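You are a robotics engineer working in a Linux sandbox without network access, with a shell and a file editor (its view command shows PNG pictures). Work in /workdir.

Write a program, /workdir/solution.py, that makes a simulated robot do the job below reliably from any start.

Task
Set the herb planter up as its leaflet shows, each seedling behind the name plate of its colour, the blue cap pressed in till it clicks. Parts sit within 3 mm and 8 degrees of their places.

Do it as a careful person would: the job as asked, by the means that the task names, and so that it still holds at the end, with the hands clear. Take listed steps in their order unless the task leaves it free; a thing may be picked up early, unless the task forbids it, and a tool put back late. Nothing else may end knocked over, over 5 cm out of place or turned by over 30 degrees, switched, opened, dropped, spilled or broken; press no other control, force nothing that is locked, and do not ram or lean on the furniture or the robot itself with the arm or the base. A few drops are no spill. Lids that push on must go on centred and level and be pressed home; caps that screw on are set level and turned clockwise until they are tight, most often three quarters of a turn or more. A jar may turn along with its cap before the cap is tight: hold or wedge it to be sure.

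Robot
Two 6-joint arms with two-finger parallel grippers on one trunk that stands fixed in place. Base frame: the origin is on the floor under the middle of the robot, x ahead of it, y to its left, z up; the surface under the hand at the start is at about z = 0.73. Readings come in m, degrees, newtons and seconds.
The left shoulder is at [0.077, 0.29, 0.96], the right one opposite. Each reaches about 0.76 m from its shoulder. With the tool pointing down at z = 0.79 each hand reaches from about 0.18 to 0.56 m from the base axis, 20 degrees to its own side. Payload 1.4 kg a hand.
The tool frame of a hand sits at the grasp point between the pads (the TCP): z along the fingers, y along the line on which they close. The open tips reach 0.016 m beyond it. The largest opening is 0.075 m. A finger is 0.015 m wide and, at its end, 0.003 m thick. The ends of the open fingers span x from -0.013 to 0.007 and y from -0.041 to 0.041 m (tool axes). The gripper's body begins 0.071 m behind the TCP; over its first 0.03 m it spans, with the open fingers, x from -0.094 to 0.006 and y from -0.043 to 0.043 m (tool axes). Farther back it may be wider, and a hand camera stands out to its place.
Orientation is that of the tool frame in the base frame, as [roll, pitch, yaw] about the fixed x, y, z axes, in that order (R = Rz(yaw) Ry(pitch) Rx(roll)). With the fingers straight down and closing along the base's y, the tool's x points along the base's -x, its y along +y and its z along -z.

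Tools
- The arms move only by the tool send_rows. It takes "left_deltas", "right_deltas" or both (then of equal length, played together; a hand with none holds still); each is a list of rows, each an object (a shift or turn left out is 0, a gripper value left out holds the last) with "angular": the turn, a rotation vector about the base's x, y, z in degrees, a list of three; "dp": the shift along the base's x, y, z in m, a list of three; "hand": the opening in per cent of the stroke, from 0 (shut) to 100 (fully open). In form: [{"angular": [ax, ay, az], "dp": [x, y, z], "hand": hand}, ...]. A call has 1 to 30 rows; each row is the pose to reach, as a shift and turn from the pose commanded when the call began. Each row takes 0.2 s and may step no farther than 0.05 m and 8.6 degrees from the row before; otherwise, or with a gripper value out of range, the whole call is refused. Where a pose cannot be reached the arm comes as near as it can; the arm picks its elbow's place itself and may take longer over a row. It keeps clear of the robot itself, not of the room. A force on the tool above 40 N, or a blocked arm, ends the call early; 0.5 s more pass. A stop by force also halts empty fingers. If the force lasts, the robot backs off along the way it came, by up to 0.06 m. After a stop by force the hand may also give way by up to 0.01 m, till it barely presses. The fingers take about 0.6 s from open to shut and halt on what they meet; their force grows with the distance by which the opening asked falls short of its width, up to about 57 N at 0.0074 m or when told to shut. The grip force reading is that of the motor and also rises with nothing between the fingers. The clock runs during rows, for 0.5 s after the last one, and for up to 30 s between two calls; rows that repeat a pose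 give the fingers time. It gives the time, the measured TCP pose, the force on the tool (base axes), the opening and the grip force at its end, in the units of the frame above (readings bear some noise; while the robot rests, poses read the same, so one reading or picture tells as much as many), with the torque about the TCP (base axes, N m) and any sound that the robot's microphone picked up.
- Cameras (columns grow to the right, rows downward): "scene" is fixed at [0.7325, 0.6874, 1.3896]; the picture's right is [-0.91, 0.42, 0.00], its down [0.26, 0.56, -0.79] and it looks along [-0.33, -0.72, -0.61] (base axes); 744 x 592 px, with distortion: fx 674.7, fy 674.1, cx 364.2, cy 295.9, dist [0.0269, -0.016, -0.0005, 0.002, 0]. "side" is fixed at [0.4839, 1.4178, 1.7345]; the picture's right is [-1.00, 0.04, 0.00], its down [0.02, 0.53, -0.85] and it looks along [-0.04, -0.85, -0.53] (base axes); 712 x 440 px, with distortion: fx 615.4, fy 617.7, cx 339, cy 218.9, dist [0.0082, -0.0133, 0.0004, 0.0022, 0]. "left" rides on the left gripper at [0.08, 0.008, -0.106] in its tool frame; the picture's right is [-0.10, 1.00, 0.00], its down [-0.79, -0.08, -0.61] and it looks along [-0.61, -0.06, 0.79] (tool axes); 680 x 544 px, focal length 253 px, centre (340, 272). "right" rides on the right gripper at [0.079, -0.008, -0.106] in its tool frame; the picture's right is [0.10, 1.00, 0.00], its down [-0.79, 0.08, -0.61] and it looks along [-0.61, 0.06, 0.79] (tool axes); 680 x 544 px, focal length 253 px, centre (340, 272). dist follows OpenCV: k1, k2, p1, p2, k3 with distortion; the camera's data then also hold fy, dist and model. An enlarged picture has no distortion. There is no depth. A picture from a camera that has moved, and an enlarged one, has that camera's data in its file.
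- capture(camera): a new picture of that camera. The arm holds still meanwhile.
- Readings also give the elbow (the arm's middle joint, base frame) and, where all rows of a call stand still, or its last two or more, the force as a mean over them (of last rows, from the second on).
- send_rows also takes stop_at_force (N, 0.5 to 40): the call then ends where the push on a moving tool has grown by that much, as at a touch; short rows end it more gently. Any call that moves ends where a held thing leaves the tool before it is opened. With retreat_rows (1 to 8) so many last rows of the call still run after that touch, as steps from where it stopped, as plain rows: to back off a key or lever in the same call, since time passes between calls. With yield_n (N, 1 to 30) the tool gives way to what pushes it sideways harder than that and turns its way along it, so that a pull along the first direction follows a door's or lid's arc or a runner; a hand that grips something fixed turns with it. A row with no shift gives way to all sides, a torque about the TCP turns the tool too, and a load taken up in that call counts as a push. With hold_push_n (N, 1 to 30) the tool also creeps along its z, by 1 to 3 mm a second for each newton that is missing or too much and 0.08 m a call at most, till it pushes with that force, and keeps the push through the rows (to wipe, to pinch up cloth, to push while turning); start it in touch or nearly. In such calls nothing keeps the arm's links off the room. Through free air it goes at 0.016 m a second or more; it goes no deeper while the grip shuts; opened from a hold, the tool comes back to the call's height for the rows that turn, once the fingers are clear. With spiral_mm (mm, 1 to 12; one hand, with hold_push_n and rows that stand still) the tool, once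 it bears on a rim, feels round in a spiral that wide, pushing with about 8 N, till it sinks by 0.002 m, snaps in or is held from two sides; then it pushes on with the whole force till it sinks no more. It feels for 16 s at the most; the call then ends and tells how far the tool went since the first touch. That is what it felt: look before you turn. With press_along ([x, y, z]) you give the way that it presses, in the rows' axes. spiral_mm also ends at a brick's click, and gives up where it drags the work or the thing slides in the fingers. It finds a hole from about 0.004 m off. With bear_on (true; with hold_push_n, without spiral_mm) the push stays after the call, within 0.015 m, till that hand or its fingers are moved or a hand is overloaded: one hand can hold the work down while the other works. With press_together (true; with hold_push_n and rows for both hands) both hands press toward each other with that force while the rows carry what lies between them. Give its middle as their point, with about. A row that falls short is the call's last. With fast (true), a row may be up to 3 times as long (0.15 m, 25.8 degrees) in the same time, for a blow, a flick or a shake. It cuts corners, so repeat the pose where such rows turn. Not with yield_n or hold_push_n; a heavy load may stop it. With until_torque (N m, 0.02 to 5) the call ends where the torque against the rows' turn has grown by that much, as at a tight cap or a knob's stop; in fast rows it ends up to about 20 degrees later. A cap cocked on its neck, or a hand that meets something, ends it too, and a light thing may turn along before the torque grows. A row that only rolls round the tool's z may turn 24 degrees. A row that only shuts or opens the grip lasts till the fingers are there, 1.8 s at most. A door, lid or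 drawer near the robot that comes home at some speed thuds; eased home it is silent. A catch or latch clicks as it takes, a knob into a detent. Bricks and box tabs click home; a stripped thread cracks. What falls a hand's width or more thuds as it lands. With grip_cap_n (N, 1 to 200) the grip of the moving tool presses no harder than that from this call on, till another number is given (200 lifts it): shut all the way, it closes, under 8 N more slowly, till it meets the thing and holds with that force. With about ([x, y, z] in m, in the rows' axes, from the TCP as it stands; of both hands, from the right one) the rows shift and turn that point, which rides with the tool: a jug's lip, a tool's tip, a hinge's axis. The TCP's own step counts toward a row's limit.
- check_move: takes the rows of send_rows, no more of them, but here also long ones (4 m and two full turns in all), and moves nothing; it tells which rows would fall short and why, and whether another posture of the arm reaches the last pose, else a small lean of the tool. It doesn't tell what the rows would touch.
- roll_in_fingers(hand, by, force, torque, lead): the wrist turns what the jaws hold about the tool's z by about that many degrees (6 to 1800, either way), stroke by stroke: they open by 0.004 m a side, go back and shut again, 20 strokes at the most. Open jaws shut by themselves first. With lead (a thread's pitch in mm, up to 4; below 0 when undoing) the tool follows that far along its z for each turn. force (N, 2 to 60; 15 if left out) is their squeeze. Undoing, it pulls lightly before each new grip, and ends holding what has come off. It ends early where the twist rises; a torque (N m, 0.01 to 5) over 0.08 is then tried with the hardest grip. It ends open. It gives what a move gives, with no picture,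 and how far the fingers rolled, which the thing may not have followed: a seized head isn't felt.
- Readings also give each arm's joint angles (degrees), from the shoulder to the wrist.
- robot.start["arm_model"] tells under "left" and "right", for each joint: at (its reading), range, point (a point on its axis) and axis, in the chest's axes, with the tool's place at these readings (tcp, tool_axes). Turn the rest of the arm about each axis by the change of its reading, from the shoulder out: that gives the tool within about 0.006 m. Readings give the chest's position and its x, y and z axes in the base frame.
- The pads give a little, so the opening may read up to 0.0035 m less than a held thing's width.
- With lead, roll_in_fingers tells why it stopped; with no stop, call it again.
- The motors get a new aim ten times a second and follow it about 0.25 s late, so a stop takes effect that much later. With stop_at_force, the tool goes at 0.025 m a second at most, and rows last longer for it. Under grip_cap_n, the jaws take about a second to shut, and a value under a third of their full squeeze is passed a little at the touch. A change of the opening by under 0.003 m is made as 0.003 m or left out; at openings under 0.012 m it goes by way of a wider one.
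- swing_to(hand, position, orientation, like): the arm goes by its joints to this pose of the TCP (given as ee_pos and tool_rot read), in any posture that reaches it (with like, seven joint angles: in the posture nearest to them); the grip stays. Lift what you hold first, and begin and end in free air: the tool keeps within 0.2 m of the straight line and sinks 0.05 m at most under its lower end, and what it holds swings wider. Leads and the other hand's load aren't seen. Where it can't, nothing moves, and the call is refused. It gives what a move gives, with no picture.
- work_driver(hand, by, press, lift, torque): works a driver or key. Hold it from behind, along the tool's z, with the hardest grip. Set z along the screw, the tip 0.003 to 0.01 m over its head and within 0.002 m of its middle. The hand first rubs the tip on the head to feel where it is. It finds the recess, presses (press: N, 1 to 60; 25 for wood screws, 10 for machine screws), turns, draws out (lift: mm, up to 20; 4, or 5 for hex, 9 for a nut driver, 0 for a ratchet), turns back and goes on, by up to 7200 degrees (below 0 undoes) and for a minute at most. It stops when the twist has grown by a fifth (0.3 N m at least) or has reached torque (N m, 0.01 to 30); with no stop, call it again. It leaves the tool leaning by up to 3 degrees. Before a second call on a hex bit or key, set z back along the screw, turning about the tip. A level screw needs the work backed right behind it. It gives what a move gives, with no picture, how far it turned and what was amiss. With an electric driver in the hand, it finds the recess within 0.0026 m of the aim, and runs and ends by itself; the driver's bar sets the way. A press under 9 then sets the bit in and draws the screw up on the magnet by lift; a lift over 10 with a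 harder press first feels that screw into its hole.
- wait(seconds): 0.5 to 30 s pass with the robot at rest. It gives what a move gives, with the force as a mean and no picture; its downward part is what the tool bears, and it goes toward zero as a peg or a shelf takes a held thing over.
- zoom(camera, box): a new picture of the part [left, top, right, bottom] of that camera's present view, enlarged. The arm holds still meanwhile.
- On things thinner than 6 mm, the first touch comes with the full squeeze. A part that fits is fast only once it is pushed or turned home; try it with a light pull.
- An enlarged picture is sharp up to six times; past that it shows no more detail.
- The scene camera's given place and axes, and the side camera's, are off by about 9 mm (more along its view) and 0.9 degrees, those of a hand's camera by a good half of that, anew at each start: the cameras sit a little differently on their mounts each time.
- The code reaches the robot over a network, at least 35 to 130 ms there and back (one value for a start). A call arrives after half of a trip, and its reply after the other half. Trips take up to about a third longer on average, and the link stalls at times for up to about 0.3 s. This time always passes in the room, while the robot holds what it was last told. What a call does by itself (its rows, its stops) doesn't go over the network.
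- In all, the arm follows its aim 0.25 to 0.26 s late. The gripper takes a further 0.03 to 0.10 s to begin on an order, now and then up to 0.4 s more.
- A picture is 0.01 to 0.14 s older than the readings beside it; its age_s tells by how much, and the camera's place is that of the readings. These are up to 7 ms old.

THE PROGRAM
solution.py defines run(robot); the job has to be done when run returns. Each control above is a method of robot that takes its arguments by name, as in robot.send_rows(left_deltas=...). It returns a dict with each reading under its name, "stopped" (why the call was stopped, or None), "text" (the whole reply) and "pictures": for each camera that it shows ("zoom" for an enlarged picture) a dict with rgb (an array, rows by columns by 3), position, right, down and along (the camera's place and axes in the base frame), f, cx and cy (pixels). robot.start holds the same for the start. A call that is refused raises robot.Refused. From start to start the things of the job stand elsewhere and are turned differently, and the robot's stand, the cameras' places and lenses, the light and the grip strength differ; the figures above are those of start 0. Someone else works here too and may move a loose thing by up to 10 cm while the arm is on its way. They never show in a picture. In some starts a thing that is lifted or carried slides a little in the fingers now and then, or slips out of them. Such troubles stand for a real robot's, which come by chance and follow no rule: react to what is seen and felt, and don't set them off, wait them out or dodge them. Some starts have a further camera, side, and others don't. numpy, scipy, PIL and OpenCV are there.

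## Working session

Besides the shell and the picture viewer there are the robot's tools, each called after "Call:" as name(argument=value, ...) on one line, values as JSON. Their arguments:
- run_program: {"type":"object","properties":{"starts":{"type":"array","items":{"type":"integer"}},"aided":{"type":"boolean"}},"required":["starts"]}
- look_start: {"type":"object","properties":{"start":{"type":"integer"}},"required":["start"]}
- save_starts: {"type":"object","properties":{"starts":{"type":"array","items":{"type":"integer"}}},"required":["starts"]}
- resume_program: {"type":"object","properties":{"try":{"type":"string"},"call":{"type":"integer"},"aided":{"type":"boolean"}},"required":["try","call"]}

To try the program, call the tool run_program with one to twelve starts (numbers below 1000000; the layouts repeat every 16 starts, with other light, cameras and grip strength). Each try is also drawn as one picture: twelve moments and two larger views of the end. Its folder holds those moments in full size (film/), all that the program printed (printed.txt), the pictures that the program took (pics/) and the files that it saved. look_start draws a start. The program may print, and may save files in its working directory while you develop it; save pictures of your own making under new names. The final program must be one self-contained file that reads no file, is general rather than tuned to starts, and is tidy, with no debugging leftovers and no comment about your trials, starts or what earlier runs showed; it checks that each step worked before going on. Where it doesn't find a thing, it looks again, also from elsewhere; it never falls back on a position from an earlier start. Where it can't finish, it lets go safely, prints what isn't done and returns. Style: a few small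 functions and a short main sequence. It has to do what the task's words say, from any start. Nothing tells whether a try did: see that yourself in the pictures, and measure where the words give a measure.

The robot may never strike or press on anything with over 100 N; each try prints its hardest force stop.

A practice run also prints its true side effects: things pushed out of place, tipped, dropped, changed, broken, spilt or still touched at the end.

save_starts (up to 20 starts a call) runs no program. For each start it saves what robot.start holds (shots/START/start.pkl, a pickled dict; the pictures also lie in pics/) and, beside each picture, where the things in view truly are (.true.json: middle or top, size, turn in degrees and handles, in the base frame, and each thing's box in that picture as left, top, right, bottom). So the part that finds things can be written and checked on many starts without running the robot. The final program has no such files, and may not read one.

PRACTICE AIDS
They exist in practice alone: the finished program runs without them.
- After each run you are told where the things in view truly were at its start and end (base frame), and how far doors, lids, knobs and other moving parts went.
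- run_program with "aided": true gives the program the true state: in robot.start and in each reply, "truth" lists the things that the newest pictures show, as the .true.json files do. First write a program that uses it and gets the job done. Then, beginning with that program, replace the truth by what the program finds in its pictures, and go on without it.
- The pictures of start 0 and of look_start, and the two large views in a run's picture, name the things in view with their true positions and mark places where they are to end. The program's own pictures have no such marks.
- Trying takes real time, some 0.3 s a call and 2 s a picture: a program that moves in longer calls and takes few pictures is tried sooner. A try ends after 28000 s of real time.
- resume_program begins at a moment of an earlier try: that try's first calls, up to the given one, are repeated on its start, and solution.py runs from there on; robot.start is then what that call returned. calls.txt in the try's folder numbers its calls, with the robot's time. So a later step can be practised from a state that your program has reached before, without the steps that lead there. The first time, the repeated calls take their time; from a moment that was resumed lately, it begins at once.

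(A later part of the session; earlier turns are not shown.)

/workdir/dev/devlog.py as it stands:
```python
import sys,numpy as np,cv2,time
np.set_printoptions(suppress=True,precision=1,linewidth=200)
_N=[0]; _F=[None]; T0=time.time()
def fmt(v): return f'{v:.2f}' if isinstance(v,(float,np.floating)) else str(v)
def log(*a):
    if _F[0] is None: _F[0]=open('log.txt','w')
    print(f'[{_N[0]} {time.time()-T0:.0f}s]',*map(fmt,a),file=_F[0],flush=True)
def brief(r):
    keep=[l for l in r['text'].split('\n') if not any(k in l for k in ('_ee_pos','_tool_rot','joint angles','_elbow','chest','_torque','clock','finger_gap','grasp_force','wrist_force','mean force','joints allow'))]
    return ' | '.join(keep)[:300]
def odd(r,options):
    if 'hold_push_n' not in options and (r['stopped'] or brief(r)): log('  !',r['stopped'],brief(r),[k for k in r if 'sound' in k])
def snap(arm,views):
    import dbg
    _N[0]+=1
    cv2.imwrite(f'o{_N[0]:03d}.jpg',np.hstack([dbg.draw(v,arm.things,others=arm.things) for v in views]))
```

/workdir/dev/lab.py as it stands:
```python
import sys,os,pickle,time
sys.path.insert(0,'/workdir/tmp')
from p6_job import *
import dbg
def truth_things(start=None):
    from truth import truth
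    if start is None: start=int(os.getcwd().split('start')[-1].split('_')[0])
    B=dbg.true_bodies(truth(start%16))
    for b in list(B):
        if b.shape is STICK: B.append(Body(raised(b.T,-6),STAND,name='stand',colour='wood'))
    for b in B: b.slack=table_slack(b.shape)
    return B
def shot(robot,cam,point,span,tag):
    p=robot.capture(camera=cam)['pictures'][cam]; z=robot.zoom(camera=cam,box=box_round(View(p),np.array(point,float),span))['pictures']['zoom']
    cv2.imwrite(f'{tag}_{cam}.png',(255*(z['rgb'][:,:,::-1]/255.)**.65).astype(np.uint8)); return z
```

```bash
cd /workdir; cat dev/p1_shapes.py
```

```text
import itertools

import cv2
import numpy as np
from scipy.spatial.transform import Rotation

# ---------------------------------------------------------------- geometry (mm and degrees)

TABLE = 730.0


def pose(p=(0, 0, 0), R=np.eye(3)):
    T = np.eye(4)
    T[:3, :3], T[:3, 3] = R, p
    return T


def turn(*v):
    """Rotation matrix of a rotation vector."""
    return cv2.Rodrigues(np.radians(np.array(v, float)))[0]


def angles(R):
    """Rotation vector of a rotation matrix."""
    return Rotation.from_matrix(R[:3, :3]).as_rotvec(degrees=True)


def twist(x):
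    return pose(x[:3], turn(*x[3:]))


def untwist(T):
    return np.r_[T[:3, 3], angles(T)]


def inv(T):
    return pose(-T[:3, :3].T @ T[:3, 3], T[:3, :3].T)


def put(T, P):
    return P @ T[:3, :3].T + T[:3, 3]


def raised(T, dz):
    return pose((0, 0, dz)) @ T


def norm(v):
    return np.linalg.norm(v, axis=-1)


def grid(*axes):
    return np.array(list(itertools.product(*axes)), float)


def box_dist(P, lo, hi):
    q = np.maximum(np.array(lo, float) - P, P - np.array(hi, float))
    deepest = np.maximum(np.maximum(q[..., 0], q[..., 1]), q[..., 2])
    return norm(np.maximum(q, 0)) + np.minimum(deepest, 0)


def line(a, b, n):
    """n edge samples, each a point and its direction."""
    a, b = np.array(a, float), np.array(b, float)
    return np.hstack([a + (np.arange(n)[:, None] + .5) / n * (b - a), np.tile((b - a) / norm(b - a), (n, 1))])


def ring(r, z, x=0, n=28):
    a = np.arange(n) * 2 * np.pi / n
    return np.stack([x + r * np.cos(a), r * np.sin(a), z + 0 * a, -np.sin(a), np.cos(a), 0 * a], 1)


def rectangle(x0, x1, y0, y1, z, nx, ny, cut):
    return np.vstack([line((x0 + cut, y, z), (x1 - cut, y, z), nx) for y in (y0, y1)]
                     + [line((x, y0 + cut, z), (x, y1 - cut, z), ny) for x in (x0, x1)])


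def box_edges(lo, hi, n):
    return np.vstack([rectangle(lo[0], hi[0], lo[1], hi[1], z, n[0], n[1], .5) for z in (lo[2], hi[2])]
                     + [line((x, y, lo[2]), (x, y, hi[2]), n[2]) for x in (lo[0], hi[0]) for y in (lo[1], hi[1])])


def box_skin(lo, hi, step):
    P = grid(*[np.linspace(a, b, int(np.ceil((b - a) / step)) + 1) for a, b in zip(lo, hi)])
    return P[box_dist(P, lo, hi) > -1e-6]


# ---------------------------------------------------------------- the shapes of the kit
# A shape has bounds (lo, hi), a distance function, the edges seen from an eye and skin points.

CUP_X, CAP_X, STICK_X, SLOT_Y = (-92, -28, 36), 86, 116, -54
FLOOR_Z, SLOT_Z, RIM_Z, LID_Z = 8, 18, 62, (7.8, 16)


class Block:
    def __init__(self, lo, hi, samples=(10, 4, 6)):
        self.lo, self.hi = np.array(lo, float), np.array(hi, float)
        self.lines, self.skin = box_edges(lo, hi, samples), box_skin(lo, hi, 8)
        inner = grid(*[np.linspace(a, b, 7)[1:-1] for a, b in zip(lo, hi)])
        self.painted = np.unique([np.where(np.arange(3) == k, side, p) for p in inner for k in range(3) for side in (lo, hi)
                                  if np.delete(self.hi - self.lo, k).min() > 8], axis=0)

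    def dist(self, P):
        return box_dist(P, self.lo, self.hi)

    def edges(self, eye):
        return self.lines


class Lid(Block):
    HOLES = [(x, 21) for x in CUP_X] + [(CAP_X, 10.25), (STICK_X, 4.45)]

    def __init__(self):
        super().__init__((-135, -29, LID_Z[0]), (135, 29, LID_Z[1]), (26, 8, 2))
        self.lines = np.vstack([self.lines] + [ring(r, z, x, 24) for x, r in self.HOLES for z in LID_Z])
        top = grid(np.arange(-131, 132, 9), (-25, -13, 0, 13, 25), [LID_Z[1]])
        self.painted = top[self.dist(top - (0, 0, 4)) < -2]

    def dist(self, P):
        holes = [r - np.hypot(P[..., 0] - x, P[..., 1]) for x, r in self.HOLES]
        return np.max([super().dist(P)] + holes, 0)


class Rack(Block):
    def __init__(self):
        super().__init__((-110, -20, 0), (110, 20, 16))
        self.lines = np.vstack([box_edges((-110, -20, 0), (110, 20, 6), (12, 4, 1))]
                               + [box_edges((-110, y, 6), (110, y + 9.2, 16), (12, 2, 2)) for y in (-11.9, 2.7)])
        self.painted = np.vstack([grid(range(-100, 101, 10), (-y, y), [z]) for y, z in ((7, 16), (16, 6))])

    def dist(self, P):
        folded = np.concatenate([np.abs(P[..., :2]), P[..., 2:]], -1)
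        return np.minimum(box_dist(P, (-110, -20, 0), (110, 20, 6)), box_dist(folded, (-110, 2.7, 0), (110, 11.9, 16)))


class Trough:
    """Its origin lies under the middle of the tub; x runs to the right and y to the back."""
    lo, hi = np.array([-140., -66, 0]), np.array([140., 38, RIM_Z])
    sharp = np.vstack([rectangle(-135, 135, -28, 28, FLOOR_Z, 20, 6, 6)]
                      + [rectangle(x - 26.6, x + 26.6, SLOT_Y - 6.8, SLOT_Y + 6.8, FLOOR_Z, 5, 3, .7) for x in CUP_X]
                      + [rectangle(x + s * 22.6, x + s * 26.6, SLOT_Y - 2.6, SLOT_Y + 2.6, SLOT_Z, 1, 4, 0)
                         for x in CUP_X for s in (-1, 1)])
    rounded = [(1.8, rectangle(-133, 133, -26.3, 26.3, RIM_Z - 1.8, 22, 10, 5)),
               (1.6, rectangle(-138.2, 138.2, -64.4, 36.5, FLOOR_Z - 1.6, 20, 12, 3)),
               (2, np.vstack([line((x, y, 12), (x, y, 57), 6) for x in (-132.3, 132.3) for y in (-25.5, 25.5)])),
               (.8, np.vstack([line((x - 21, SLOT_Y + y, SLOT_Z - .8), (x + 21, SLOT_Y + y, SLOT_Z - .8), 6)
                               for x in CUP_X for y in (-6, -3.4, 3.4, 6)]))]
    painted = np.vstack([grid(range(-120, 121, 20), (-28, -24.5, 24.5, 28), (25, 48)),
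                         grid(range(-120, 121, 20), (-38, 0), [FLOOR_Z])])

    def dist(self, P):
        tub = np.maximum(box_dist(P, (-132.8, -25.8, 0), (132.8, 25.8, RIM_Z - 2.3)) - 2,
                         -box_dist(P, (-131.5, -24.8, FLOOR_Z), (131.5, 24.8, 200)))
        Q = P - (0, SLOT_Y, 0)
        Q[..., 0] -= CUP_X[1] + 64 * np.clip(np.round((Q[..., 0] - CUP_X[1]) / 64), -1, 1)
        slots = np.maximum(box_dist(Q, (-26.6, -6.6, 0), (26.6, 6.6, SLOT_Z - .2)),
                           -box_dist(Q, (-22.6, -2.7, FLOOR_Z), (22.6, 2.7, 200)))
        return np.min([tub, slots, box_dist(P, (-138, -64, 2), (138, 36, FLOOR_Z - 2)) - 2], 0)

    def edges(self, eye):
        found = [self.sharp]
        for radius, cores in self.rounded:
            side = np.cross(cores[:, 3:], eye - cores[:, :3])
            side = np.pad(radius * side / norm(side)[:, None], ((0, 0), (0, 3)))
            found += [cores + side, cores - side]
        return np.vstack(found)


class Lathe:
    """A round part, from its profile of (radius, height) and the rings that show as edges."""

    def __init__(self, profile, rings, bore=None, plant=None, painted_from=0):
        self.profile, self.bore, self.plant = np.array(profile, float), bore, plant
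        r, self.top = self.profile[:, 0].max(), profile[-1][1]
        self.lo, self.hi = np.array([-r, -r, 0]), np.array([r, r, plant or self.top])
        self.lines = np.vstack([ring(*c) for c in rings])
        heights = np.linspace(0, self.top, int(self.top / 5) + 2)
        self.skin = np.vstack([ring(self.radius(z), z, n=14)[:, :3] for z in heights]
                              + [ring(r / 2, self.top, n=6)[:, :3]] * (not plant))
        self.painted = self.skin[self.skin[:, 2] >= painted_from]

    def radius(self, z):
        return np.interp(z, self.profile[:, 1], self.profile[:, 0])

    def dist(self, P):
        r, z = np.hypot(P[..., 0], P[..., 1]), P[..., 2]
        d = np.maximum(r - self.radius(z), np.maximum(-z, z - self.top))
        if self.bore:
            d = np.maximum(d, np.minimum(self.bore - r, z - 3))
        if self.plant:
            d = np.minimum(d, np.maximum(r - 12, np.maximum(self.top - z, z - self.plant)))
        return d

    def edges(self, eye):
        found, bearing = [self.lines], np.arctan2(eye[1], eye[0])
        for (r0, z0), (r1, z1) in zip(self.profile, self.profile[1:]):
            if z1 - z0 > 3:
                half = np.arccos(np.clip((r0 + (r1 - r0) / (z1 - z0) * (eye[2] - z0)) / max(norm(eye[:2]), 1), -1, 1))
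                found += [line((r0 * np.cos(a), r0 * np.sin(a), z0), (r1 * np.cos(a), r1 * np.sin(a), z1),
                               int((z1 - z0) / 2.5) + 2) for a in (bearing - half, bearing + half)]
        return np.vstack(found)


FINGER = [(15.5, -4, 3), (8, -9, 3.7), (0, -16, 5.1), (-10, -23, 6.9), (-20, -29, 10), (-32, -38, 15), (-45, -47, 21), (-57, -75, 25)]


class Hand:
    """Fingers, gripper body and wrist in the tool frame, at a given opening."""
    lo, hi = np.array([-100., -65, -190]), np.array([10., 65, 16])

    bulk = np.vstack([box_skin((-94, -45, -100), (7, 45, -68), 23), box_skin((70, -20, -130), (100, 20, -100), 20),
                      line((7, 0, -115), (70, 0, -115), 4)[:, :3]] + [ring(36, z, -44, 10)[:, :3] for z in (-125, -160, -200)])

    def __init__(self, gap):
        self.half = gap / 2
        self.fingers = np.array([(x, s * (self.half + y), z) for s in (-1, 1) for z, back, thick in FINGER
                                 for x in np.linspace(back, 7, 3 + int(back < -25) * 2) for y in (0, thick)])
        self.skin = np.vstack([self.fingers, self.bulk])

    def dist(self, P):
        x, y, z = P[..., 0], np.abs(P[..., 1]) - self.half, P[..., 2]
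        finger = np.max([x - 6.5, np.interp(z, (-65, -45, -20, 0, 13), (-94, -46.4, -28.8, -15.9, -4.2)) - x,
                         -y, y - np.interp(z, (-55, -14, 13), (24.8, 7.6, 2.7)), z - 13.1, -75 - z], 0)
        wrist = np.maximum(np.hypot(x + 44, P[..., 1]) - 31, np.abs(z + 140) - 50)
        return np.min([finger, wrist, box_dist(P, (-94, -46, -100), (7, 46, -61))], 0)

    def edges(self, eye):
        found = []
        for s in (-1, 1):
            outer = [(6.5, s * (self.half + t), z) for t, z in ((0, 13.1), (2.7, 13.1), (7.55, -14), (21, -46))]
            inner = [(x, s * self.half, z) for x, z in ((6.5, 13.1), (-4.2, 13.1), (-15.9, 0), (-28.8, -20))]
            found += [line(a, b, int(norm(np.subtract(a, b)) / 2.2) + 1)
                      for path in (outer, inner) for a, b in zip(path, path[1:])]
        return np.vstack(found)


TROUGH, LID, RACK = Trough(), Lid(), Rack()
PLATE = Block((-22, -2, 0), (22, 2, 36), (10, 4, 8))
STAND = Block((-20, -20, 0), (20, 20, 28), (6, 6, 5))
CUP = Lathe([(16.2, 0), (19, 20), (19.3, 36.3), (25.5, 36.31), (25.5, 44)],
            [(16.2, 0), (25.5, 36.3), (25.5, 44), (18.3, 44)], bore=17.5)
POT = Lathe([(13, 0), (16, 36.7), (16, 52.7)], [(13, 0), (16, 52.7)], plant=85)
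CAP = Lathe([(9.3, 0), (9.9, 1.5), (9.9, 8), (13.4, 8.01), (13.4, 18.8), (12.3, 20)],
            [(9.3, 0), (13.4, 8), (13.4, 18.8), (12.3, 20)])
STICK = Lathe([(4, 0), (4, 53.8), (8, 53.81), (8, 66.5), (6.5, 68)], [(8, 53.8), (8, 66.5), (6.5, 68)],
              painted_from=54)
```

```bash
cd /workdir; cat dev/p2_fit.py
```

```text
from p1_shapes import *
# ---------------------------------------------------------------- fitting shapes to pictures


class Body:
    """A thing, hand or camera: a pose on the table or on a parent body, and how far a fit may shift it."""

    def __init__(self, T, shape=None, parent=None, slack=0, name="", colour=None):
        self.T, self.shape, self.parent, self.name, self.colour = T, shape, parent, name, colour
        self.slack = np.zeros(6) + slack

    def chain(self):
        return [self] + (self.parent.chain() if self.parent else [])

    @property
    def world(self):
        return self.parent.world @ self.T if self.parent else self.T

    def attach(self, parent):
        self.T, self.parent = inv(parent.world) @ self.world if parent else self.world, parent


class View:
    """A picture without distortion, the camera that took it, and the bodies that may hide things in it."""

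    def __init__(self, picture, camera=None, hiders=(), white=None):
        self.rgb, self.f = picture["rgb"], picture["f"]
        self.centre = np.array([picture["cx"], picture["cy"]]) - .5
        if "dist" in picture:
            K = np.array([[self.f, 0, self.centre[0]], [0, self.f, self.centre[1]], [0, 0, 1]])
            lens = K.copy()
            lens[1, 1] = picture["fy"]
            self.rgb = cv2.undistort(self.rgb, lens, np.array(picture["dist"]), None, K)
        self.size = np.array(self.rgb.shape[1::-1])
        self.soft = cv2.GaussianBlur(self.rgb.astype(np.float32), (0, 0), .8) + 25
        self.camera, self.hiders = camera or Body(camera_pose(picture)), list(hiders)
        self.white, self.pyramid = table_colour(self.rgb) if white is None else white, []

    def maps(self, level):
        """Evidence for edges in eight directions and for each colour, halved in size `level` times."""
        if not self.pyramid:
            self.pyramid.append(np.array(edge_maps(np.log(self.soft)) + colour_maps(self.rgb / self.white)))
        while len(self.pyramid) <= level:
            self.pyramid.append(np.array([cv2.pyrDown(m) for m in self.pyramid[-1]]))
        self.pyramid[level][:, [0, -1]] = self.pyramid[level][:, :, [0, -1]] = 0
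        return self.pyramid[level]

    def evidence(self, Q, kinds, level):
        """What the maps of these kinds hold where the camera sees the points Q."""
        maps, uv = self.maps(level), self.pixels(Q)
        u, v = np.moveaxis(np.clip(uv / 2 ** level + .5, 0, np.array(maps.shape[:0:-1]) - 1).astype(int), -1, 0)
        return np.minimum(maps[kinds, v, u] * np.where(kinds < 8, 1.4 ** level, 1), 1)

    def pixels(self, Q):
        return Q[..., :2] / np.maximum(Q[..., 2:], 1) * self.f + self.centre

    def project(self, P):
        return self.pixels(put(inv(self.camera.world), P))

    def inside(self, uv, border=4):
        return (uv > border).all(-1) & (uv < self.size - 1 - border).all(-1)


HUES = {"purple": (268, 30, .17), "green": (135, 40, .15), "yellow": (50, 10, .33), "blue": (218, 16, .22),
        "red": (357, 16, .28), "wood": (31, 10, .2), "cream": (50, 30, .035)}
COLOURS = [*HUES, "black"]


def table_colour(rgb):
    pixels = rgb[::4, ::4].reshape(-1, 3)
    return np.median(pixels[pixels.min(1) >= np.percentile(pixels.min(1), 85)], 0).astype(np.float32)


def colour_maps(balanced):
    hue, sat, value = cv2.split(cv2.cvtColor(cv2.GaussianBlur(balanced, (0, 0), .8), cv2.COLOR_RGB2HSV))
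    maps = [np.clip(3 - 2.5 * np.abs((hue - h + 180) % 360 - 180) / width, 0, 1) * np.clip(2.5 * sat / s - 2, 0, 1)
            for h, width, s in HUES.values()]
    maps[-1] *= np.clip((.24 - sat) * 15, 0, 1)
    return maps + [np.clip((.46 - value) * 8, 0, 1) * np.clip((.42 - sat) * 8, 0, 1)]


def edge_maps(log):
    gx, gy = cv2.Sobel(log, -1, 1, 0) / 8, cv2.Sobel(log, -1, 0, 1) / 8
    xx, xy, yy = (cv2.GaussianBlur(cv2.transform(m, np.ones((1, 3))), (0, 0), .7) for m in (gx * gx, gx * gy, gy * gy))
    strength, direction = np.sqrt(xx + yy), np.arctan2(2 * xy, xx - yy)
    crest = np.clip((strength - .008) * 40, 0, 1) * np.clip(3 * strength / (cv2.dilate(strength, np.ones((5, 5))) + 1e-6) - 1.5, 0, 1)
    return [crest * np.clip(2.2 * np.cos(direction - k * np.pi / 4) - 1, 0, 1) for k in range(8)]


def camera_pose(picture):
    axes = np.array([picture["right"], picture["down"], picture["along"]]).T
    return pose(1000 * np.array(picture["position"]), Rotation.from_matrix(axes).as_matrix())


def hidden(P, eye, shape, margin):
    """Which points the shape hides from the eye, all in the shape's frame."""
    length = norm(eye - P)
    ray = (eye - P) / length[:, None] + 1e-9
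    cuts = np.stack([(shape.lo - 2 - P) / ray, (shape.hi + 2 - P) / ray])
    t, end = np.maximum(cuts.min(0).max(1), 1.), np.minimum(cuts.max(0).min(1), length - 5)
    result, live = np.zeros(len(P), bool), np.flatnonzero(t < end)
    while len(live):
        steps = t[live, None] + np.arange(12) * 1.3
        d = shape.dist(P[live, None] + steps[..., None] * ray[live, None])
        result[live] = ((d < np.minimum(margin, .4 * steps - 1.5).clip(-.25)) & (steps < end[live, None])).any(1)
        t[live] = steps[:, -1] + np.maximum(1.3, .7 * d[:, -1])
        live = live[~result[live] & (t[live] < end[live])]
    return result


def in_sight(view, body, P, others):
    """Which of the body's points show in the view; without others, just which of them face the camera."""
    eye, W = view.camera.world[:3, 3], put(body.world, P)
    if others is None:
        return ~hidden(P, put(inv(body.world), eye), body.shape, -.25)
    seen = view.inside(view.project(W)) & (put(inv(view.camera.world), W)[:, 2] > 20)
    for other in [body] + [b for b in [*view.hiders, *others] if b is not body]:
        back = inv(other.world)
        if seen.any():
            seen[seen] = ~hidden(put(back, W[seen]), put(back, eye), other.shape, -.25 if other is body else 1.2)
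    return seen


def edge_samples(view, body):
    """The body's edge points in the camera frame, their pixels and the edges' normals in the picture."""
    T = inv(view.camera.world) @ body.world
    E = body.shape.edges(inv(T)[:3, 3])
    Q = put(T, E[:, :3])
    uv = view.pixels(Q)
    along = view.pixels(Q + E[:, 3:] @ T[:3, :3].T) - uv
    return E[:, :3], Q, uv, along[:, ::-1] * (1, -1) / (norm(along)[:, None] + 1e-9)


def find_edges(view, uv, normal, reach):
    """The offset of the likeliest edge along each normal, and how clear it is."""
    s = np.arange(-reach - 1, reach + 1.01, .5)
    profile = 0
    for k in (-2.4, -1.2, 0, 1.2, 2.4):
        at = (uv[:, None] + s[:, None] * normal[:, None] + k * normal[:, None, ::-1] * (1, -1)).astype(np.float32)
        profile += cv2.remap(view.soft, at[..., 0], at[..., 1], cv2.INTER_CUBIC, borderMode=cv2.BORDER_REPLICATE)
    g, s = norm((profile[:, 2:] - profile[:, :-2]) / profile.mean(1, keepdims=True)), s[2:-2]
    a, b, c = g[:, :-2], g[:, 1:-1], g[:, 2:]
    merit = ((b >= a) & (b > c)) * np.sqrt(np.minimum(b, .25)) * np.exp(-(s / reach) ** 2)
    best = np.arange(len(uv)), merit.argmax(1)
    a, b, c = a[best], b[best], c[best]
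    offset = s[best[1]] + .25 * np.clip((a - c) / np.minimum(a - 2 * b + c, -1e-9), -1, 1)
    return offset, np.clip((b - .015) / .05, 0, 1) * (merit[best] > 0)


def pixel_slopes(view, body, Q, normal, free):
    """How each edge sample moves along its normal as the free bodies shift and turn."""
    pull = view.f / Q[:, 2:] * np.c_[normal, -(normal * Q[:, :2]).sum(1) / Q[:, 2]]
    J = np.zeros((len(Q), len(free), 6))
    for k, b in enumerate(free):
        sign = (b in body.chain()) - (b in view.camera.chain())
        if sign:
            T = inv(b.world) @ view.camera.world
            local = pull @ T[:3, :3].T
            J[:, k] = sign * np.c_[local, np.radians(np.cross(put(T, Q), local))]
    return J.reshape(len(Q), -1)


def fit(pairs, others=(), reaches=(8, 5, 3, 2, 2), kept=None, anchors=None):
    """Shift every body that has slack until the edges of the (view, body) pairs lie on those of the pictures.

    If some are named as kept, the rest go back to where they were. Slack counts from a body's anchor, if it has one.
    """
    free = list({id(b): b for v, body in pairs for b in v.camera.chain() + body.chain() if b.slack.any()}.values())
    origin, stiffness = [(anchors or {}).get(b, b.T) for b in free], np.maximum(np.ravel([b.slack for b in free]), 1e-4) ** -2.
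    seen = {}
    for round_, reach in enumerate(reaches):
        rows = {}
        for k, (view, body) in enumerate(pairs):
            P, Q, uv, normal = edge_samples(view, body)
            if round_ in (0, len(reaches) - 2):
                seen[k] = in_sight(view, body, P, others)
            if seen[k].any():
                Q, uv, normal = Q[seen[k]], uv[seen[k]], normal[seen[k]]
                rows[k] = (pixel_slopes(view, body, Q, normal, free), *find_edges(view, uv, normal, reach))
        if not rows or not free:
            break
        J, offset, clear = (np.concatenate(column) for column in zip(*rows.values()))
        x, dx = np.ravel([untwist(inv(T) @ b.T) for T, b in zip(origin, free)]), np.zeros(J.shape[1])
        for sharpness in (2, 2.4, 2.8, 3.2, 3.6):
            w = clear / (1 + ((offset - J @ dx) * sharpness / reach) ** 2) ** 2 / max(1, reach / 3) ** 2
            dx = np.linalg.solve(J.T @ (J * w[:, None]) + np.diag(stiffness), J.T @ (w * offset) - stiffness * x)
        for b, step in zip(free, dx.reshape(-1, 6)):
            b.T = b.T @ twist(step)
    for b, T in zip(free, origin):
        b.T = b.T if kept is None or b in kept else T


def agreement(views, body, others):
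    """How well the body's edges in sight lie on those of the pictures: about 1 if it is there, under 0.4 if not."""
    hits = []
    for view in views:
        P, _, uv, normal = edge_samples(view, body)
        seen = in_sight(view, body, P, others)
        if seen.any():
            offset, clear = find_edges(view, uv[seen], normal[seen], 2)
            hits += list((np.abs(offset) < 1.2) * clear)
    return sum(hits) / (len(hits) + 3) / (.6 if body.shape is TROUGH else .9)


def marks(view, body, others, most):
    """Points of the body that show, in the camera frame, with the kind of evidence that each should meet."""
    P, Q, _, normal = edge_samples(view, body)
    kinds = np.round(np.arctan2(normal[:, 1], normal[:, 0]) * 8 / np.pi).astype(int) % 8
    found = [(Q, kinds, in_sight(view, body, P, others))]
    if body.colour:
        P = body.shape.painted
        found.append((put(inv(view.camera.world) @ body.world, P), np.full(len(P), 8 + COLOURS.index(body.colour)),
                      in_sight(view, body, P, others)))
    picks = [np.flatnonzero(seen) for _, _, seen in found]
    picks = [k[np.linspace(0, len(k) - 1, min(len(k), n)).astype(int)] for k, n in zip(picks, (most, most // 2))]
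    return (np.concatenate([column[i][k] for column, k in zip(found, picks)]) for i in (0, 1))


def twists(X):
    T = np.tile(np.eye(4), (len(X), 1, 1))
    T[:, :3, :3], T[:, :3, 3] = Rotation.from_rotvec(X[:, 3:], degrees=True).as_matrix(), X[:, :3]
    return T


def shifted(view, mover, Q, changes):
    """The camera-frame points Q after each of these changes to the mover."""
    A = inv(view.camera.world) @ mover.world
    T = (A @ (np.linalg.inv(changes) if mover in view.camera.chain() else changes) @ inv(A)).astype(np.float32)
    return Q.astype(np.float32) @ T[:, :3, :3].transpose(0, 2, 1) + T[:, None, :3, 3]


def search(pairs, mover, others=()):
    """Shift one body, well beyond its slack, to where the pairs agree best with their pictures, coarse to fine."""
    found = [(view, *marks(view, body, others, 400 // len(pairs) + 20)) for view, body in pairs]
    found = [entry for entry in found if len(entry[1])]
    if not found:
        return
    probes = twists(np.vstack([np.zeros(6), np.diag(mover.slack) / 10]))
    moves = np.hstack([view.pixels(shifted(view, mover, Q, probes)).reshape(7, -1) for view, Q, _ in found])
    metric = 100 * (moves[1:] - moves[0]) @ (moves[1:] - moves[0]).T / moves.shape[1]
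    top = int(np.clip(np.log2(np.sqrt(np.trace(metric))) - .5, 1, 4))
    random = np.random.default_rng(0)
    X = random.normal(size=(2000, 6)) * random.uniform(.3, 1.8, (2000, 1)) * (mover.slack > 0)
    for level in [*np.repeat(range(top, 0, -1), 2), 0, 0]:
        changes = twists(X * mover.slack)
        score = np.hstack([view.evidence(shifted(view, mover, Q, changes), kinds, level) for view, Q, kinds in found])
        X = X[np.argsort(.002 * (X ** 2).sum(1) - score.mean(1))[:30]]
        steps = random.multivariate_normal(np.zeros(6), np.linalg.inv(metric * 3 / 4 ** level + 2 * np.eye(6)), 600)
        X = np.vstack([X, np.tile(X, (20, 1)) + steps * (mover.slack > 0)])
    mover.T = mover.T @ twist(X[0] * mover.slack)
```

```bash
cd /workdir; cat dev/p5_find.py; cat tmp/t_det.py
```

```text
from p4_arm import *
# ---------------------------------------------------------------- finding things on the table

HERBS = {"basil": "purple", "chives": "green", "thyme": "yellow"}
KIT = [("trough", TROUGH, "cream"), ("lid", LID, "wood"), ("rack", RACK, "wood"), ("cap", CAP, "blue"),
       ("dipstick", STICK, "red"), ("dipstick block", STAND, "wood"),
       *[(f"cup {k}", CUP, "black") for k in (1, 2, 3)],
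       *[(f"{herb} seedling", POT, colour) for herb, colour in HERBS.items()],
       *[(f"{herb} plate", PLATE, colour) for herb, colour in HERBS.items()]]
MIDDLE = np.array([470, 0, 750.])


def table_slack(shape, shift=2):
    return shift * np.array([1, 1, 0, 0, 0, 0 if isinstance(shape, Lathe) else 70 / norm(shape.hi[:2] + 40)])


def places(body, kit, known):
    """Where such a thing can stand: rough poses, each with the shifts to try from it and their step."""
    rack, stick = kit["rack"], kit["dipstick"]
    if body.shape is PLATE:
        return [(raised(rack.world, 6), grid(range(-90, 91, 4), [0], [0]) @ rack.world[:3, :3].T, 4)] * (rack in known)
    if body.shape is STAND:
        return [(pose((*stick.world[:2, 3], TABLE), turn(0, 0, spin)), np.zeros((1, 3)), 4)
                for spin in range(0, 90, 10)] * (stick in known)
    spins, step = {TROUGH: (360, 9), LID: (360, 9), RACK: (180, 9)}.get(body.shape, (1, 4.5))
    shifts = grid(*[np.arange(-90, 90, step)] * 2, [0])
    return [(pose((x, y, TABLE + 6 * (body.shape is STICK)), turn(0, 0, spin)), shifts, step)
            for x, y, spin in grid(range(220, 761, 180), range(-360, 361, 180), range(0, spins, 8))]


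def scan(views, body, places, most=6):
    """The likeliest poses of the thing, from a coarse look at every place."""
    found = []
    for body.T, shifts, step in places:
        scores = []
        for view in views:
            back = inv(view.camera.world)
            Q, kinds = marks(view, body, None, 60)
            level = int(np.clip(np.log2(step * view.f / norm(put(back, body.T[:3, 3]))) - .5, 0, 4))
            evidence = view.evidence((Q + (shifts @ back[:3, :3].T)[:, None]).astype(np.float32), kinds, level)
            scores.append(np.sqrt(evidence[:, kinds < 8].mean(1) * (evidence[:, kinds >= 8].mean(1) + .02)))
        score = np.mean(scores, 0)
        found += [(score[k], pose(shifts[k]) @ body.T) for k in np.argsort(-score)[:3000 // len(places)]]
    picked = []
    for _, T in sorted(found, key=lambda entry: -entry[0]):
        if len(picked) < most and all(norm(T[:3, 3] - U[:3, 3]) > 25 or T[:3, 0] @ U[:3, 0] < .9 for U in picked):
            picked.append(T)
    return picked


def certainty(views, body, others):
    """How surely the thing is there, going by its edges and its colour in the two views that show it best."""
    scores = []
    for view in views:
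        P = body.shape.painted[in_sight(view, body, body.shape.painted, others)]
        paint = view.evidence(put(inv(view.camera.world) @ body.world, P), 8 + COLOURS.index(body.colour), 0)
        if len(P) > 3:
            scores.append(agreement([view], body, others) * min(1, .3 + 1.3 * paint.mean()))
    return np.mean(sorted(scores)[-2:]) - .1 * (len(scores) == 1) if scores else None


def find(views, body, kit, known):
    """Look for a thing all over the table, and add it to the known ones if it is there."""
    best, body.parent = (.62, None), None
    pairs = [(view, body) for view in views]
    for body.T in scan(views, body, places(body, kit, known), 8 if body.shape is CUP else 5):
        body.slack = table_slack(body.shape, 6)
        search(pairs, body, known)
        fit(pairs, known, (4, 3, 2), [body])
        if body.shape in (PLATE, STAND) or clearances(put(body.T, body.shape.painted)[None], known)[0, 1:].min(initial=9) > -2:
            best = max(best, (certainty(views, body, known) or 0, body.T), key=lambda entry: entry[0])
    log("find", body.name, len(views), best[0], best[1] is not None and untwist(best[1]))  #dbg
    if best[1] is not None:
        body.T, body.slack = best[1], table_slack(body.shape)
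        known.append(body)


def register(view, eye, known, spread):
    """Set the camera's place right by the known things. Returns whether the picture then agrees with them."""
    pairs, T, slack = [(view, b) for b in known], eye.mover.T, eye.mover.slack
    for attempt in (1, 1.5, .6):
        eye.mover.slack = slack * spread * attempt
        search(pairs, eye.mover, known)
        fit(pairs, known, (5, 3, 2), [eye.mover])
        eye.mover.slack = slack
        good = sum(agreement([view], b, known) > .6 for b in known)
        log("register", eye.name, good, len(known), untwist(inv(T) @ eye.mover.T))  #dbg
        if good >= min(4, len(known)):
            return True
        eye.mover.T = T
    return False


def take_stock(sights, kit, known):
    """Bring the known things up to date from one new view of each eye."""
    first, anchors, views = not known, {eye.mover: eye.mover.T for eye, _ in sights}, []
    for eye, view in sights:
        if not known or register(view, eye, known, 2 if first else 1):
            views.append(view)
        if first and len(known) < 6:
            for body in [b for b in kit.values() if b not in known]:
                find(views, body, kit, known)
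    if first:
        for body in known:
            body.slack = table_slack(body.shape, 40)
    fit([(view, b) for view in views for b in known], known, (4, 3, 3, 2, 2), anchors=anchors)
    for body in list(known):
        sure = certainty(views, body, known)
        body.slack = table_slack(body.shape) if first else body.slack
        if sure is not None and sure < .5:
            log("lost", body.name, sure)  #dbg
            known.remove(body)
    for body in [b for b in kit.values() if b not in known]:
        find(views, body, kit, known)
    return views
import sys,pickle,time,os; sys.path[:0]=['/workdir/dev','/workdir/tmp']
from lab import *
os.chdir('/workdir/tmp')
class E: pass
for s in map(int,sys.argv[1:]):
    L=pickle.load(open(f'../runs/014_start{s}/log.pkl','rb')); sights=[]; hands=[]; t=time.time(); log('start',s)
    for w,z in zip(L[::2],L[1::2]):
        e=E(); e.name=w['cam']
        if 'hand' in w: e.mover=Body(w['hand'],Hand(75),slack=6*HAND_SLACK); e.camera=Body(w['mount'],parent=e.mover); hands.append(e.mover)
        else: e.mover=e.camera=Body(camera_pose(w['pic']),slack=(6,6,9,.6,.6,.6))
        sights.append((e,View(z['pic'],e.camera,(),View(w['pic']).white)))
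    for e,v in sights: v.hiders=hands
    kit={n:Body(None,sh,name=n,colour=c) for n,sh,c in KIT}; known=[]
    views=take_stock(sights,kit,known); B=truth_things(s); errs=[]
    for b in known:
        c=[x for x in B if x.shape is b.shape and x.colour==b.colour]
        if c: x=min(c,key=lambda x:norm((x.T-b.T)[:2,3])); errs.append(np.r_[(b.T-x.T)[:2,3],0 if isinstance(b.shape,Lathe) else (angles(inv(x.T)@b.T)[2]+(h:=45 if b.shape is STAND else 90 if b.shape in(PLATE,RACK) else 180))%(2*h)-h])
    errs=np.array(errs); m=np.median(errs,0); sure=[certainty(views,b,known) or 0 for b in known]
    print(s,f'{time.time()-t:.0f}s views {len(views)}/{len(sights)}','missing',[n for n,b in kit.items() if b not in known],'bias',m,'max dev',np.abs(errs-m).max(0),'least sure',known[np.argmin(sure)].name,round(min(sure),2),flush=True)
```

```bash
cd /workdir; cat dev/p3_reach.py dev/p4_arm.py
```

```text
from p2_fit import *
# ---------------------------------------------------------------- what an arm can reach
# A stance is the bearing, radius and height of the wrist about the shoulder, and the hand's pitch,
# sideways tilt and roll. Paths that are straight in these terms go round the trunk.

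UPPER_ARM, FOREARM, WRIST_LINK, WRIST_TO_TCP = 264, 252.3, 73.7, np.array([44, 0, 166.7])


def stance_of(T, shoulder):
    x, z = T[..., :3, 0], T[..., :3, 2]
    wrist = T[..., :3, 3] - T[..., :3, :3] @ WRIST_TO_TCP - shoulder
    bearing = np.arctan2(wrist[..., 1], wrist[..., 0])
    c, s = np.cos(bearing), np.sin(bearing)
    pitch = np.arctan2(z[..., 0] * c + z[..., 1] * s, z[..., 2]) % (2 * np.pi)
    unrolled = np.stack([np.cos(pitch) * c, np.cos(pitch) * s, -np.sin(pitch)], -1)
    roll = np.arctan2((np.cross(unrolled, x) * z).sum(-1), (unrolled * x).sum(-1))
    tilt = np.arcsin(np.clip(z[..., 0] * s - z[..., 1] * c, -1, 1))
    return np.stack([np.degrees(bearing), norm(wrist[..., :2]), wrist[..., 2], *np.degrees([pitch, tilt, roll])], -1)


def poses_of(stances, shoulder):
    bearing, radius, height = np.radians(stances[:, 0]), stances[:, 1], stances[:, 2]
    T = np.tile(np.eye(4), (len(stances), 1, 1))
    R = Rotation.from_euler("z", bearing[:, None]) * Rotation.from_euler("YXZ", stances[:, 3:], degrees=True)
    T[:, :3, :3] = R.as_matrix()
    T[:, :3, 3] = shoulder + R.apply(WRIST_TO_TCP) + np.c_[radius * np.cos(bearing), radius * np.sin(bearing), height]
    return T


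def leeway(stances):
    """How many mm the arm could still stretch in these stances, and how many degrees its joints have left."""
    _, radius, height, pitch, tilt, roll = np.moveaxis(stances, -1, 0)
    out, up = radius - 20 - WRIST_LINK * np.sin(np.radians(pitch)), height - WRIST_LINK * np.cos(np.radians(pitch))
    span = np.hypot(out, up)
    bend = np.arccos(np.clip((span ** 2 - UPPER_ARM ** 2 - FOREARM ** 2) / (2 * UPPER_ARM * FOREARM), -1, 1))
    lift = np.arctan2(out, up) - np.arctan2(FOREARM * np.sin(bend), UPPER_ARM + FOREARM * np.cos(bend))
    wrist = pitch - np.degrees(lift + bend) - 13.8
    return UPPER_ARM + FOREARM - span, np.min([88 - abs(wrist), 70 - abs(tilt), 118 - abs(roll), (radius - 185) / 3], 0)


def within_reach(stances, stretch):
    """The stances, drawn in as far as is needed to leave the arm so much stretch."""
    for _ in range(4):
        stances = stances - np.outer(np.clip(stretch - leeway(stances)[0], 0, None), (0, 1, 0, 0, 0, 0))
    return stances


def puts(poses, P):
    return P @ poses[:, :3, :3].transpose(0, 2, 1) + poses[:, None, :3, 3]


def clearances(P, bodies, most=25):
    """How near each cloud of points comes to the table and to each body: an array of clouds by obstacles."""
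    found, flat = [P[..., 2].min(1) - TABLE], P.reshape(-1, 3)
    for body in bodies:
        corners = put(body.world, grid(*zip(body.shape.lo, body.shape.hi)))
        near = np.flatnonzero(flat[:, 2] < corners[:, 2].max() + most)
        near = near[(np.abs(flat[near] - corners.mean(0)) < np.ptp(corners, axis=0) / 2 + most).all(1)]
        d = np.full(len(flat), float(most))
        d[near] = body.shape.dist(put(inv(body.world), flat[near]))
        found.append(d.reshape(P.shape[:2]).min(1))
    return np.array(found).T


def shortfall(value, least, ample):
    """A cost that is nothing from an ample value on and rules out a value under the least."""
    return np.where(value < least, 1000, 3 * np.clip((ample - value) / (ample - least), 0, 1) ** 2)


def pose_costs(poses, arm, opening, bodies):
    """How awkward it is to come down to each of these tool poses with the fingers open."""
    stances = arm.stance(poses)
    stretch, joints = np.minimum(leeway(stances), leeway(stances + (0, 0, 50, 0, 0, 0)))
    cost = shortfall(stretch, 3, 30) + shortfall(joints, 4, 16) + stances[:, 4:] ** 2 @ (3e-4, 4e-5)
    hand, fine = Hand(opening), cost < 1000
    for points, least, ample in ((hand.bulk, 3, 20), (hand.fingers, .5, 7)):
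        if fine.any():
            swept = np.hstack([puts(raised(poses[fine], dz), points) for dz in (0, 14, 30)])
            cost[fine] += shortfall(clearances(swept, bodies), least, ample).sum(1)
            fine = cost < 1000
    return cost


# ---------------------------------------------------------------- choosing grips


class Grip:
    """A way to hold a part: tool poses in the part's frame that its symmetry makes equal.

    The fingers reach so deep past the point (x, 0), and their tips come down to the height `low`.
    """

    def __init__(self, x, low, spins, lean, depth, width, cost=0):
        T = pose(R=turn(0, 180 - lean, 0)) @ pose((.32 * depth - 2.5, 0, depth - 15.5))
        T = raised(T, low - put(T, Hand(0).fingers)[:, 2].min())
        self.poses = np.array([pose((x, 0, 0), turn(0, 0, spin)) @ T for spin in spins])
        self.width, self.opening, self.cost = width, min(75, width + 24), cost + (lean / 35) ** 2


def round_grips(width, *kinds):
    return [Grip(0, low, range(0, 360, 12), lean, depth, width, cost) for low, depth, cost, leans in kinds for lean in leans]


LEANS, STEEP = (-24, -12, 0, 10, 18, 25, 31, 36, 41, 46, 51), (51, 55, 58, 61, 63, 65, 67)
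GRIPS = {
    PLATE: [Grip(0, 18, [0, 180], lean, 10, 4) for lean in (-36, *LEANS)],
    LID: [Grip(x, 4, [spin], lean, 7, 58, ((x - 7) / 70) ** 2)
          for x in (-100, -60, -25, 7, 40, 70, 105) for spin in (0, 180) for lean in LEANS]
    + [Grip(x, 4, [spin], lean, 7, 22, 1 + (x / 55) ** 2) for x in (-124, -60, 4) for spin in (90, 270) for lean in LEANS],
    CUP: round_grips(51.4, (32, 9, 0, LEANS + STEEP), (34, 6, 1.5, STEEP), (36, 4, 4, STEEP)),
    POT: round_grips(32, (37, 9, 0, LEANS + STEEP), (40, 6, 1.5, STEEP), (43, 4, 4, STEEP)),
    CAP: round_grips(27, (10, 6, 0, LEANS)),
    STICK: round_grips(16, (54, 7, 0, LEANS)),
}


def grip_costs(part, T, arms, bodies, final=False):
    """For each arm and grip, the cost of holding the part at the pose T, and the best of the equal tool poses."""
    bodies = [b for b in bodies if b is not part and norm(b.world[:2, 3] - T[:2, 3]) < 450] + [Body(T, part.shape)]
    costs = np.array([[pose_costs(T @ grip.poses, arm, grip.width + 12 if final else grip.opening, bodies)
                       for grip in GRIPS[part.shape]] for arm in arms])
    return costs.min(2) + [grip.cost / 2 for grip in GRIPS[part.shape]], costs.argmin(2)


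def next_move(part, goal, rests, arms, bodies):
    """The first of the fewest and easiest moves that bring the part to its goal, by way of rests if need be.

    Returns the arm, the grip, the tool pose in the part's frame, where the part goes and the tool pose there; or None.
    """
    stops = [goal, part.world]
    tables = [grip_costs(part, T, arms, bodies, T is goal) for T in stops]
    if (tables[0][0] + tables[1][0]).min() > 9:
        stops += rests
        tables += [grip_costs(part, T, arms, bodies) for T in rests]
    costs = np.array([table[0] for table in tables])
    hops = (costs[:, None] + costs).min((2, 3)) + 5 + 1000 * np.eye(len(stops))
    to_go = np.r_[0, np.full(len(stops) - 1, 1000.)]
    for _ in range(3):
        to_go = np.minimum(to_go, (hops + to_go).min(1))
    stop = (hops[1] + to_go).argmin()
    if hops[1, stop] + to_go[stop] < 1000:
        arm, k = np.unravel_index((costs[1] + costs[stop]).argmin(), costs.shape[1:])
        grip = GRIPS[part.shape][k]
        return arms[arm], grip, grip.poses[tables[1][1][arm, k]], stops[stop], grip.poses[tables[stop][1][arm, k]]
from p3_reach import *
from devlog import *  #dbg
# ---------------------------------------------------------------- moving and looking with an arm

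HAND_SLACK = np.array([1, 1, 1, .33, .33, .33])


class Trouble(Exception):
    """A step did not work out."""


def blend(A, B, n=12):
    """Poses along the straight way from A to B."""
    s = np.linspace(0, 1, n)[:, None]
    path = twists(np.c_[A[:3, 3] + s * (B - A)[:3, 3], s * angles(B[:3, :3] @ A[:3, :3].T)])
    path[:, :3, :3] = path[:, :3, :3] @ A[:3, :3]
    return path


def difference(A, B):
    """The shift and the turn, in base axes, that take the pose A to the pose B."""
    return (B[..., :3, 3] - A[:3, 3],
            Rotation.from_matrix(B[..., :3, :3] @ A[:3, :3].T).as_rotvec(degrees=True))


def paced(path, step):
    """Poses of the path, one for each row, that start and end gently and are at most a step apart."""
    gaps = [max(norm(shift) / step, norm(spin) / 7) for shift, spin in map(difference, path, path[1:])]
    way, picked, at = np.r_[0, np.cumsum(gaps)] + np.arange(len(path)) * 1e-9, [], 0
    while at < way[-1] - 1e-6 or not picked:
        at = min(way[-1], at + min(1, .3 + .6 * at, .15 + .5 * (way[-1] - at)))
        k = min(np.interp(at, way, range(len(path))), len(path) - 1.000001)
        picked.append(blend(path[int(k)], path[int(k) + 1], 101)[round(100 * (k % 1))])
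    return np.array(picked)


class Eye:
    """A camera. Its mover is the body that a fit shifts to set the camera's place right."""

    def __init__(self, robot, name):
        self.robot, self.name = robot, name
        self.camera = self.mover = Body(camera_pose(robot.start["pictures"][name]), slack=(6, 6, 9, .6, .6, .6))
        self.wide, self.hiders = View(robot.start["pictures"][name], self.camera), []

    def picture(self, box):
        if box:
            return self.robot.zoom(camera=self.name, box=box)["pictures"]["zoom"]
        return self.robot.capture(camera=self.name)["pictures"][self.name]

    def view(self, point=None, span=None):
        """A new picture: the whole view, or an enlarged one that shows so many mm round the point."""
        if point is None:
            self.wide = View(self.picture(None), self.camera, self.hiders)
            return self.wide
        size, depth = self.wide.size, max(put(inv(self.camera.world), point)[2], 30)
        half = size / 2 * np.clip(span * self.wide.f / depth / size[0], 1 / 6, 1)
        middle = np.clip(self.wide.project(point) + .5, half, size - half)
        box = [float(v) for v in (*(middle - half), *(middle + half))]
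        return View(self.picture(box), self.camera, self.hiders, self.wide.white)


class Arm(Eye):
    """One arm. Its hand's true stance is the one its motors read plus an offset, which each look sets right."""

    def __init__(self, robot, side, things):
        super().__init__(robot, side)
        self.things, self.held = things, None
        self.shoulder = np.array([60, 300 if side == "left" else -300, 960.])
        self.hand = self.mover = Body(None, slack=6 * HAND_SLACK)
        self.offset, self.doubt, self.read = np.zeros(6), 6, None
        self.note(robot.start)
        self.camera.attach(self.hand)
        self.mount, self.camera.slack = self.camera.T, np.zeros(6)

    def stance(self, T):
        return stance_of(T, self.shoulder) - self.offset

    def poses(self, stances):
        return poses_of(np.array(stances) + self.offset, self.shoulder)

    def note(self, reply):
        """Take in the readings of a reply."""
        R = Rotation.from_euler("xyz", reply[self.name + "_tool_rot"], degrees=True).as_matrix()
        read = pose(1000 * np.array(reply[self.name + "_ee_pos"]), R)
        shift, spin = difference(read if self.read is None else self.read, read)
        self.doubt = min(max(self.doubt, 4), self.doubt + norm(shift) / 70 + norm(spin) / 20)
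        self.read, self.gap = read, 1000 * reply[self.name + "_finger_gap"]
        self.hand.T, self.hand.shape = self.poses([stance_of(read, self.shoulder)])[0], Hand(self.gap)

    def correct(self):
        """Keep what a fit has found out about the hand's pose."""
        self.offset = stance_of(self.hand.T, self.shoulder) - stance_of(self.read, self.shoulder)

    def send(self, poses, opening=None, **options):
        """Play these tool poses as the rows of one call."""
        shifts, spins = difference(self.read, poses_of(within_reach(self.stance(np.array(poses)), 3), self.shoulder))
        rows = [{"dp": list(np.round(shift / 1000, 6)), "angular": list(np.round(spin, 3))} for shift, spin in zip(shifts, spins)]
        if opening is not None:
            rows = [{**row, "hand": float(np.clip(opening / .75, 0, 100))} for row in rows]
        reply = self.robot.send_rows(**{self.name + "_deltas": rows}, **options)
        self.note(reply)
        odd(reply, options)  #dbg
        return reply

    def follow(self, path, step=35, **options):
        poses = paced(path, step)
        for rows in np.array_split(poses, (len(poses) + 29) // 30):
            if self.send(rows, **options)["stopped"]:
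                raise Trouble("the arm was stopped on its way")

    def move(self, T, step=15, **options):
        self.follow(blend(self.hand.T, T), step, **options)

    def run_up(self, T):
        """A pose a little above and beside this one. Coming from there, every joint's friction acts the same way."""
        return self.poses([self.stance(T) + (.6, 1, 11, 0, 1.7, 2.4)])[0]

    def settle(self, T, **options):
        """Come down to a near pose by way of its run-up."""
        via = self.run_up(T)
        return self.send([*paced(blend(self.hand.T, via), 20), via, *blend(via, T, 9)[[3, 6, 7, 8]]], **options)

    def fingers(self, opening, **options):
        return self.send([self.hand.T] * 2, opening, **options)

    def route(self, T, bodies):
        """The lowest clear way up, round the trunk and down to the pose."""
        points = np.vstack([self.hand.shape.skin] + ([put(self.held.T, self.held.shape.skin)] if self.held else []))
        ends, best = np.array([self.hand.T, T]), None
        for height in np.arange(ends[:, 2, 3].min(), TABLE + 300, 15):
            start, end = self.stance(ends)
            tops = self.stance(np.array([raised(E, max(height - E[2, 3], 0)) for E in ends]))
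            stances = np.vstack([np.linspace(a, b, n, endpoint=False) for a, b, n in
                                 ((start, tops[0], 6), (*tops, 40), (tops[1], end, 6))])
            path = np.vstack([self.poses(within_reach(stances, min(20, *leeway(np.array([start, end]))[0]))), [T]])
            room = clearances(puts(path[6:47], points), [b for b in bodies if b is not self.held]).min()
            if not best or room > best[0] + 1:
                best = room, path
            if room > 18:
                break
        return best[1]

    def travel(self, T, bodies, **options):
        self.follow(np.vstack([self.route(self.run_up(T), bodies), [T]]), **options)

    def picture(self, box):
        """A picture of the hand's camera, taken at rest."""
        for _ in range(4):
            picture = super().picture(box)
            if norm(difference(self.read @ self.mount, camera_pose(picture))[0]) < 2:
                break
            log("moving", difference(self.read @ self.mount, camera_pose(picture)))  #dbg
            self.note(self.robot.wait(seconds=1))
        return picture

    def calibrate(self):
        """Find how the camera really sits on its mount, from the fingers' edges at two openings."""
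        pairs, mount = [], Body(self.camera.T, slack=(3, 3, 6, .4, .4, .4))
        for opening in (26, 75):
            self.fingers(opening)
            pairs.append((View(self.picture([240., 190., 440., 350.]), mount), Body(np.eye(4), self.hand.shape)))
        search(pairs, mount)
        fit(pairs)
        self.camera.T = mount.T

    def look(self, subjects=(), focus=None, span=170):
        """Take pictures, set the hand's pose right and refit the subjects. Returns the pictures."""
        views = [self.view()] + ([] if focus is None else [self.view(focus, span)])
        standing = [b for b in self.things if self.hand not in b.chain()]
        if self.doubt > 2:
            self.hand.slack = self.doubt * HAND_SLACK
            search([(views[0], b) for b in standing], self.hand, self.things)
            fit([(views[0], b) for b in standing], self.things, (4, 3, 2), [self.hand])
        self.hand.slack, self.doubt = min(self.doubt, 2) * HAND_SLACK, .7
        pairs = [(view, b) for view in views for b in standing]
        fit(pairs, self.things, (7, 5, 3, 2, 2), [self.hand, *subjects])
        doubtful = [b for b in subjects if agreement(views, b, self.things) < .7]
        for body in doubtful:
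            search([(view, body) for view in views], body, self.things)
        if doubtful:
            fit(pairs, self.things, (4, 3, 2, 2), [self.hand, *subjects])
        self.correct()
        snap(self, views)  #dbg
        return views
```

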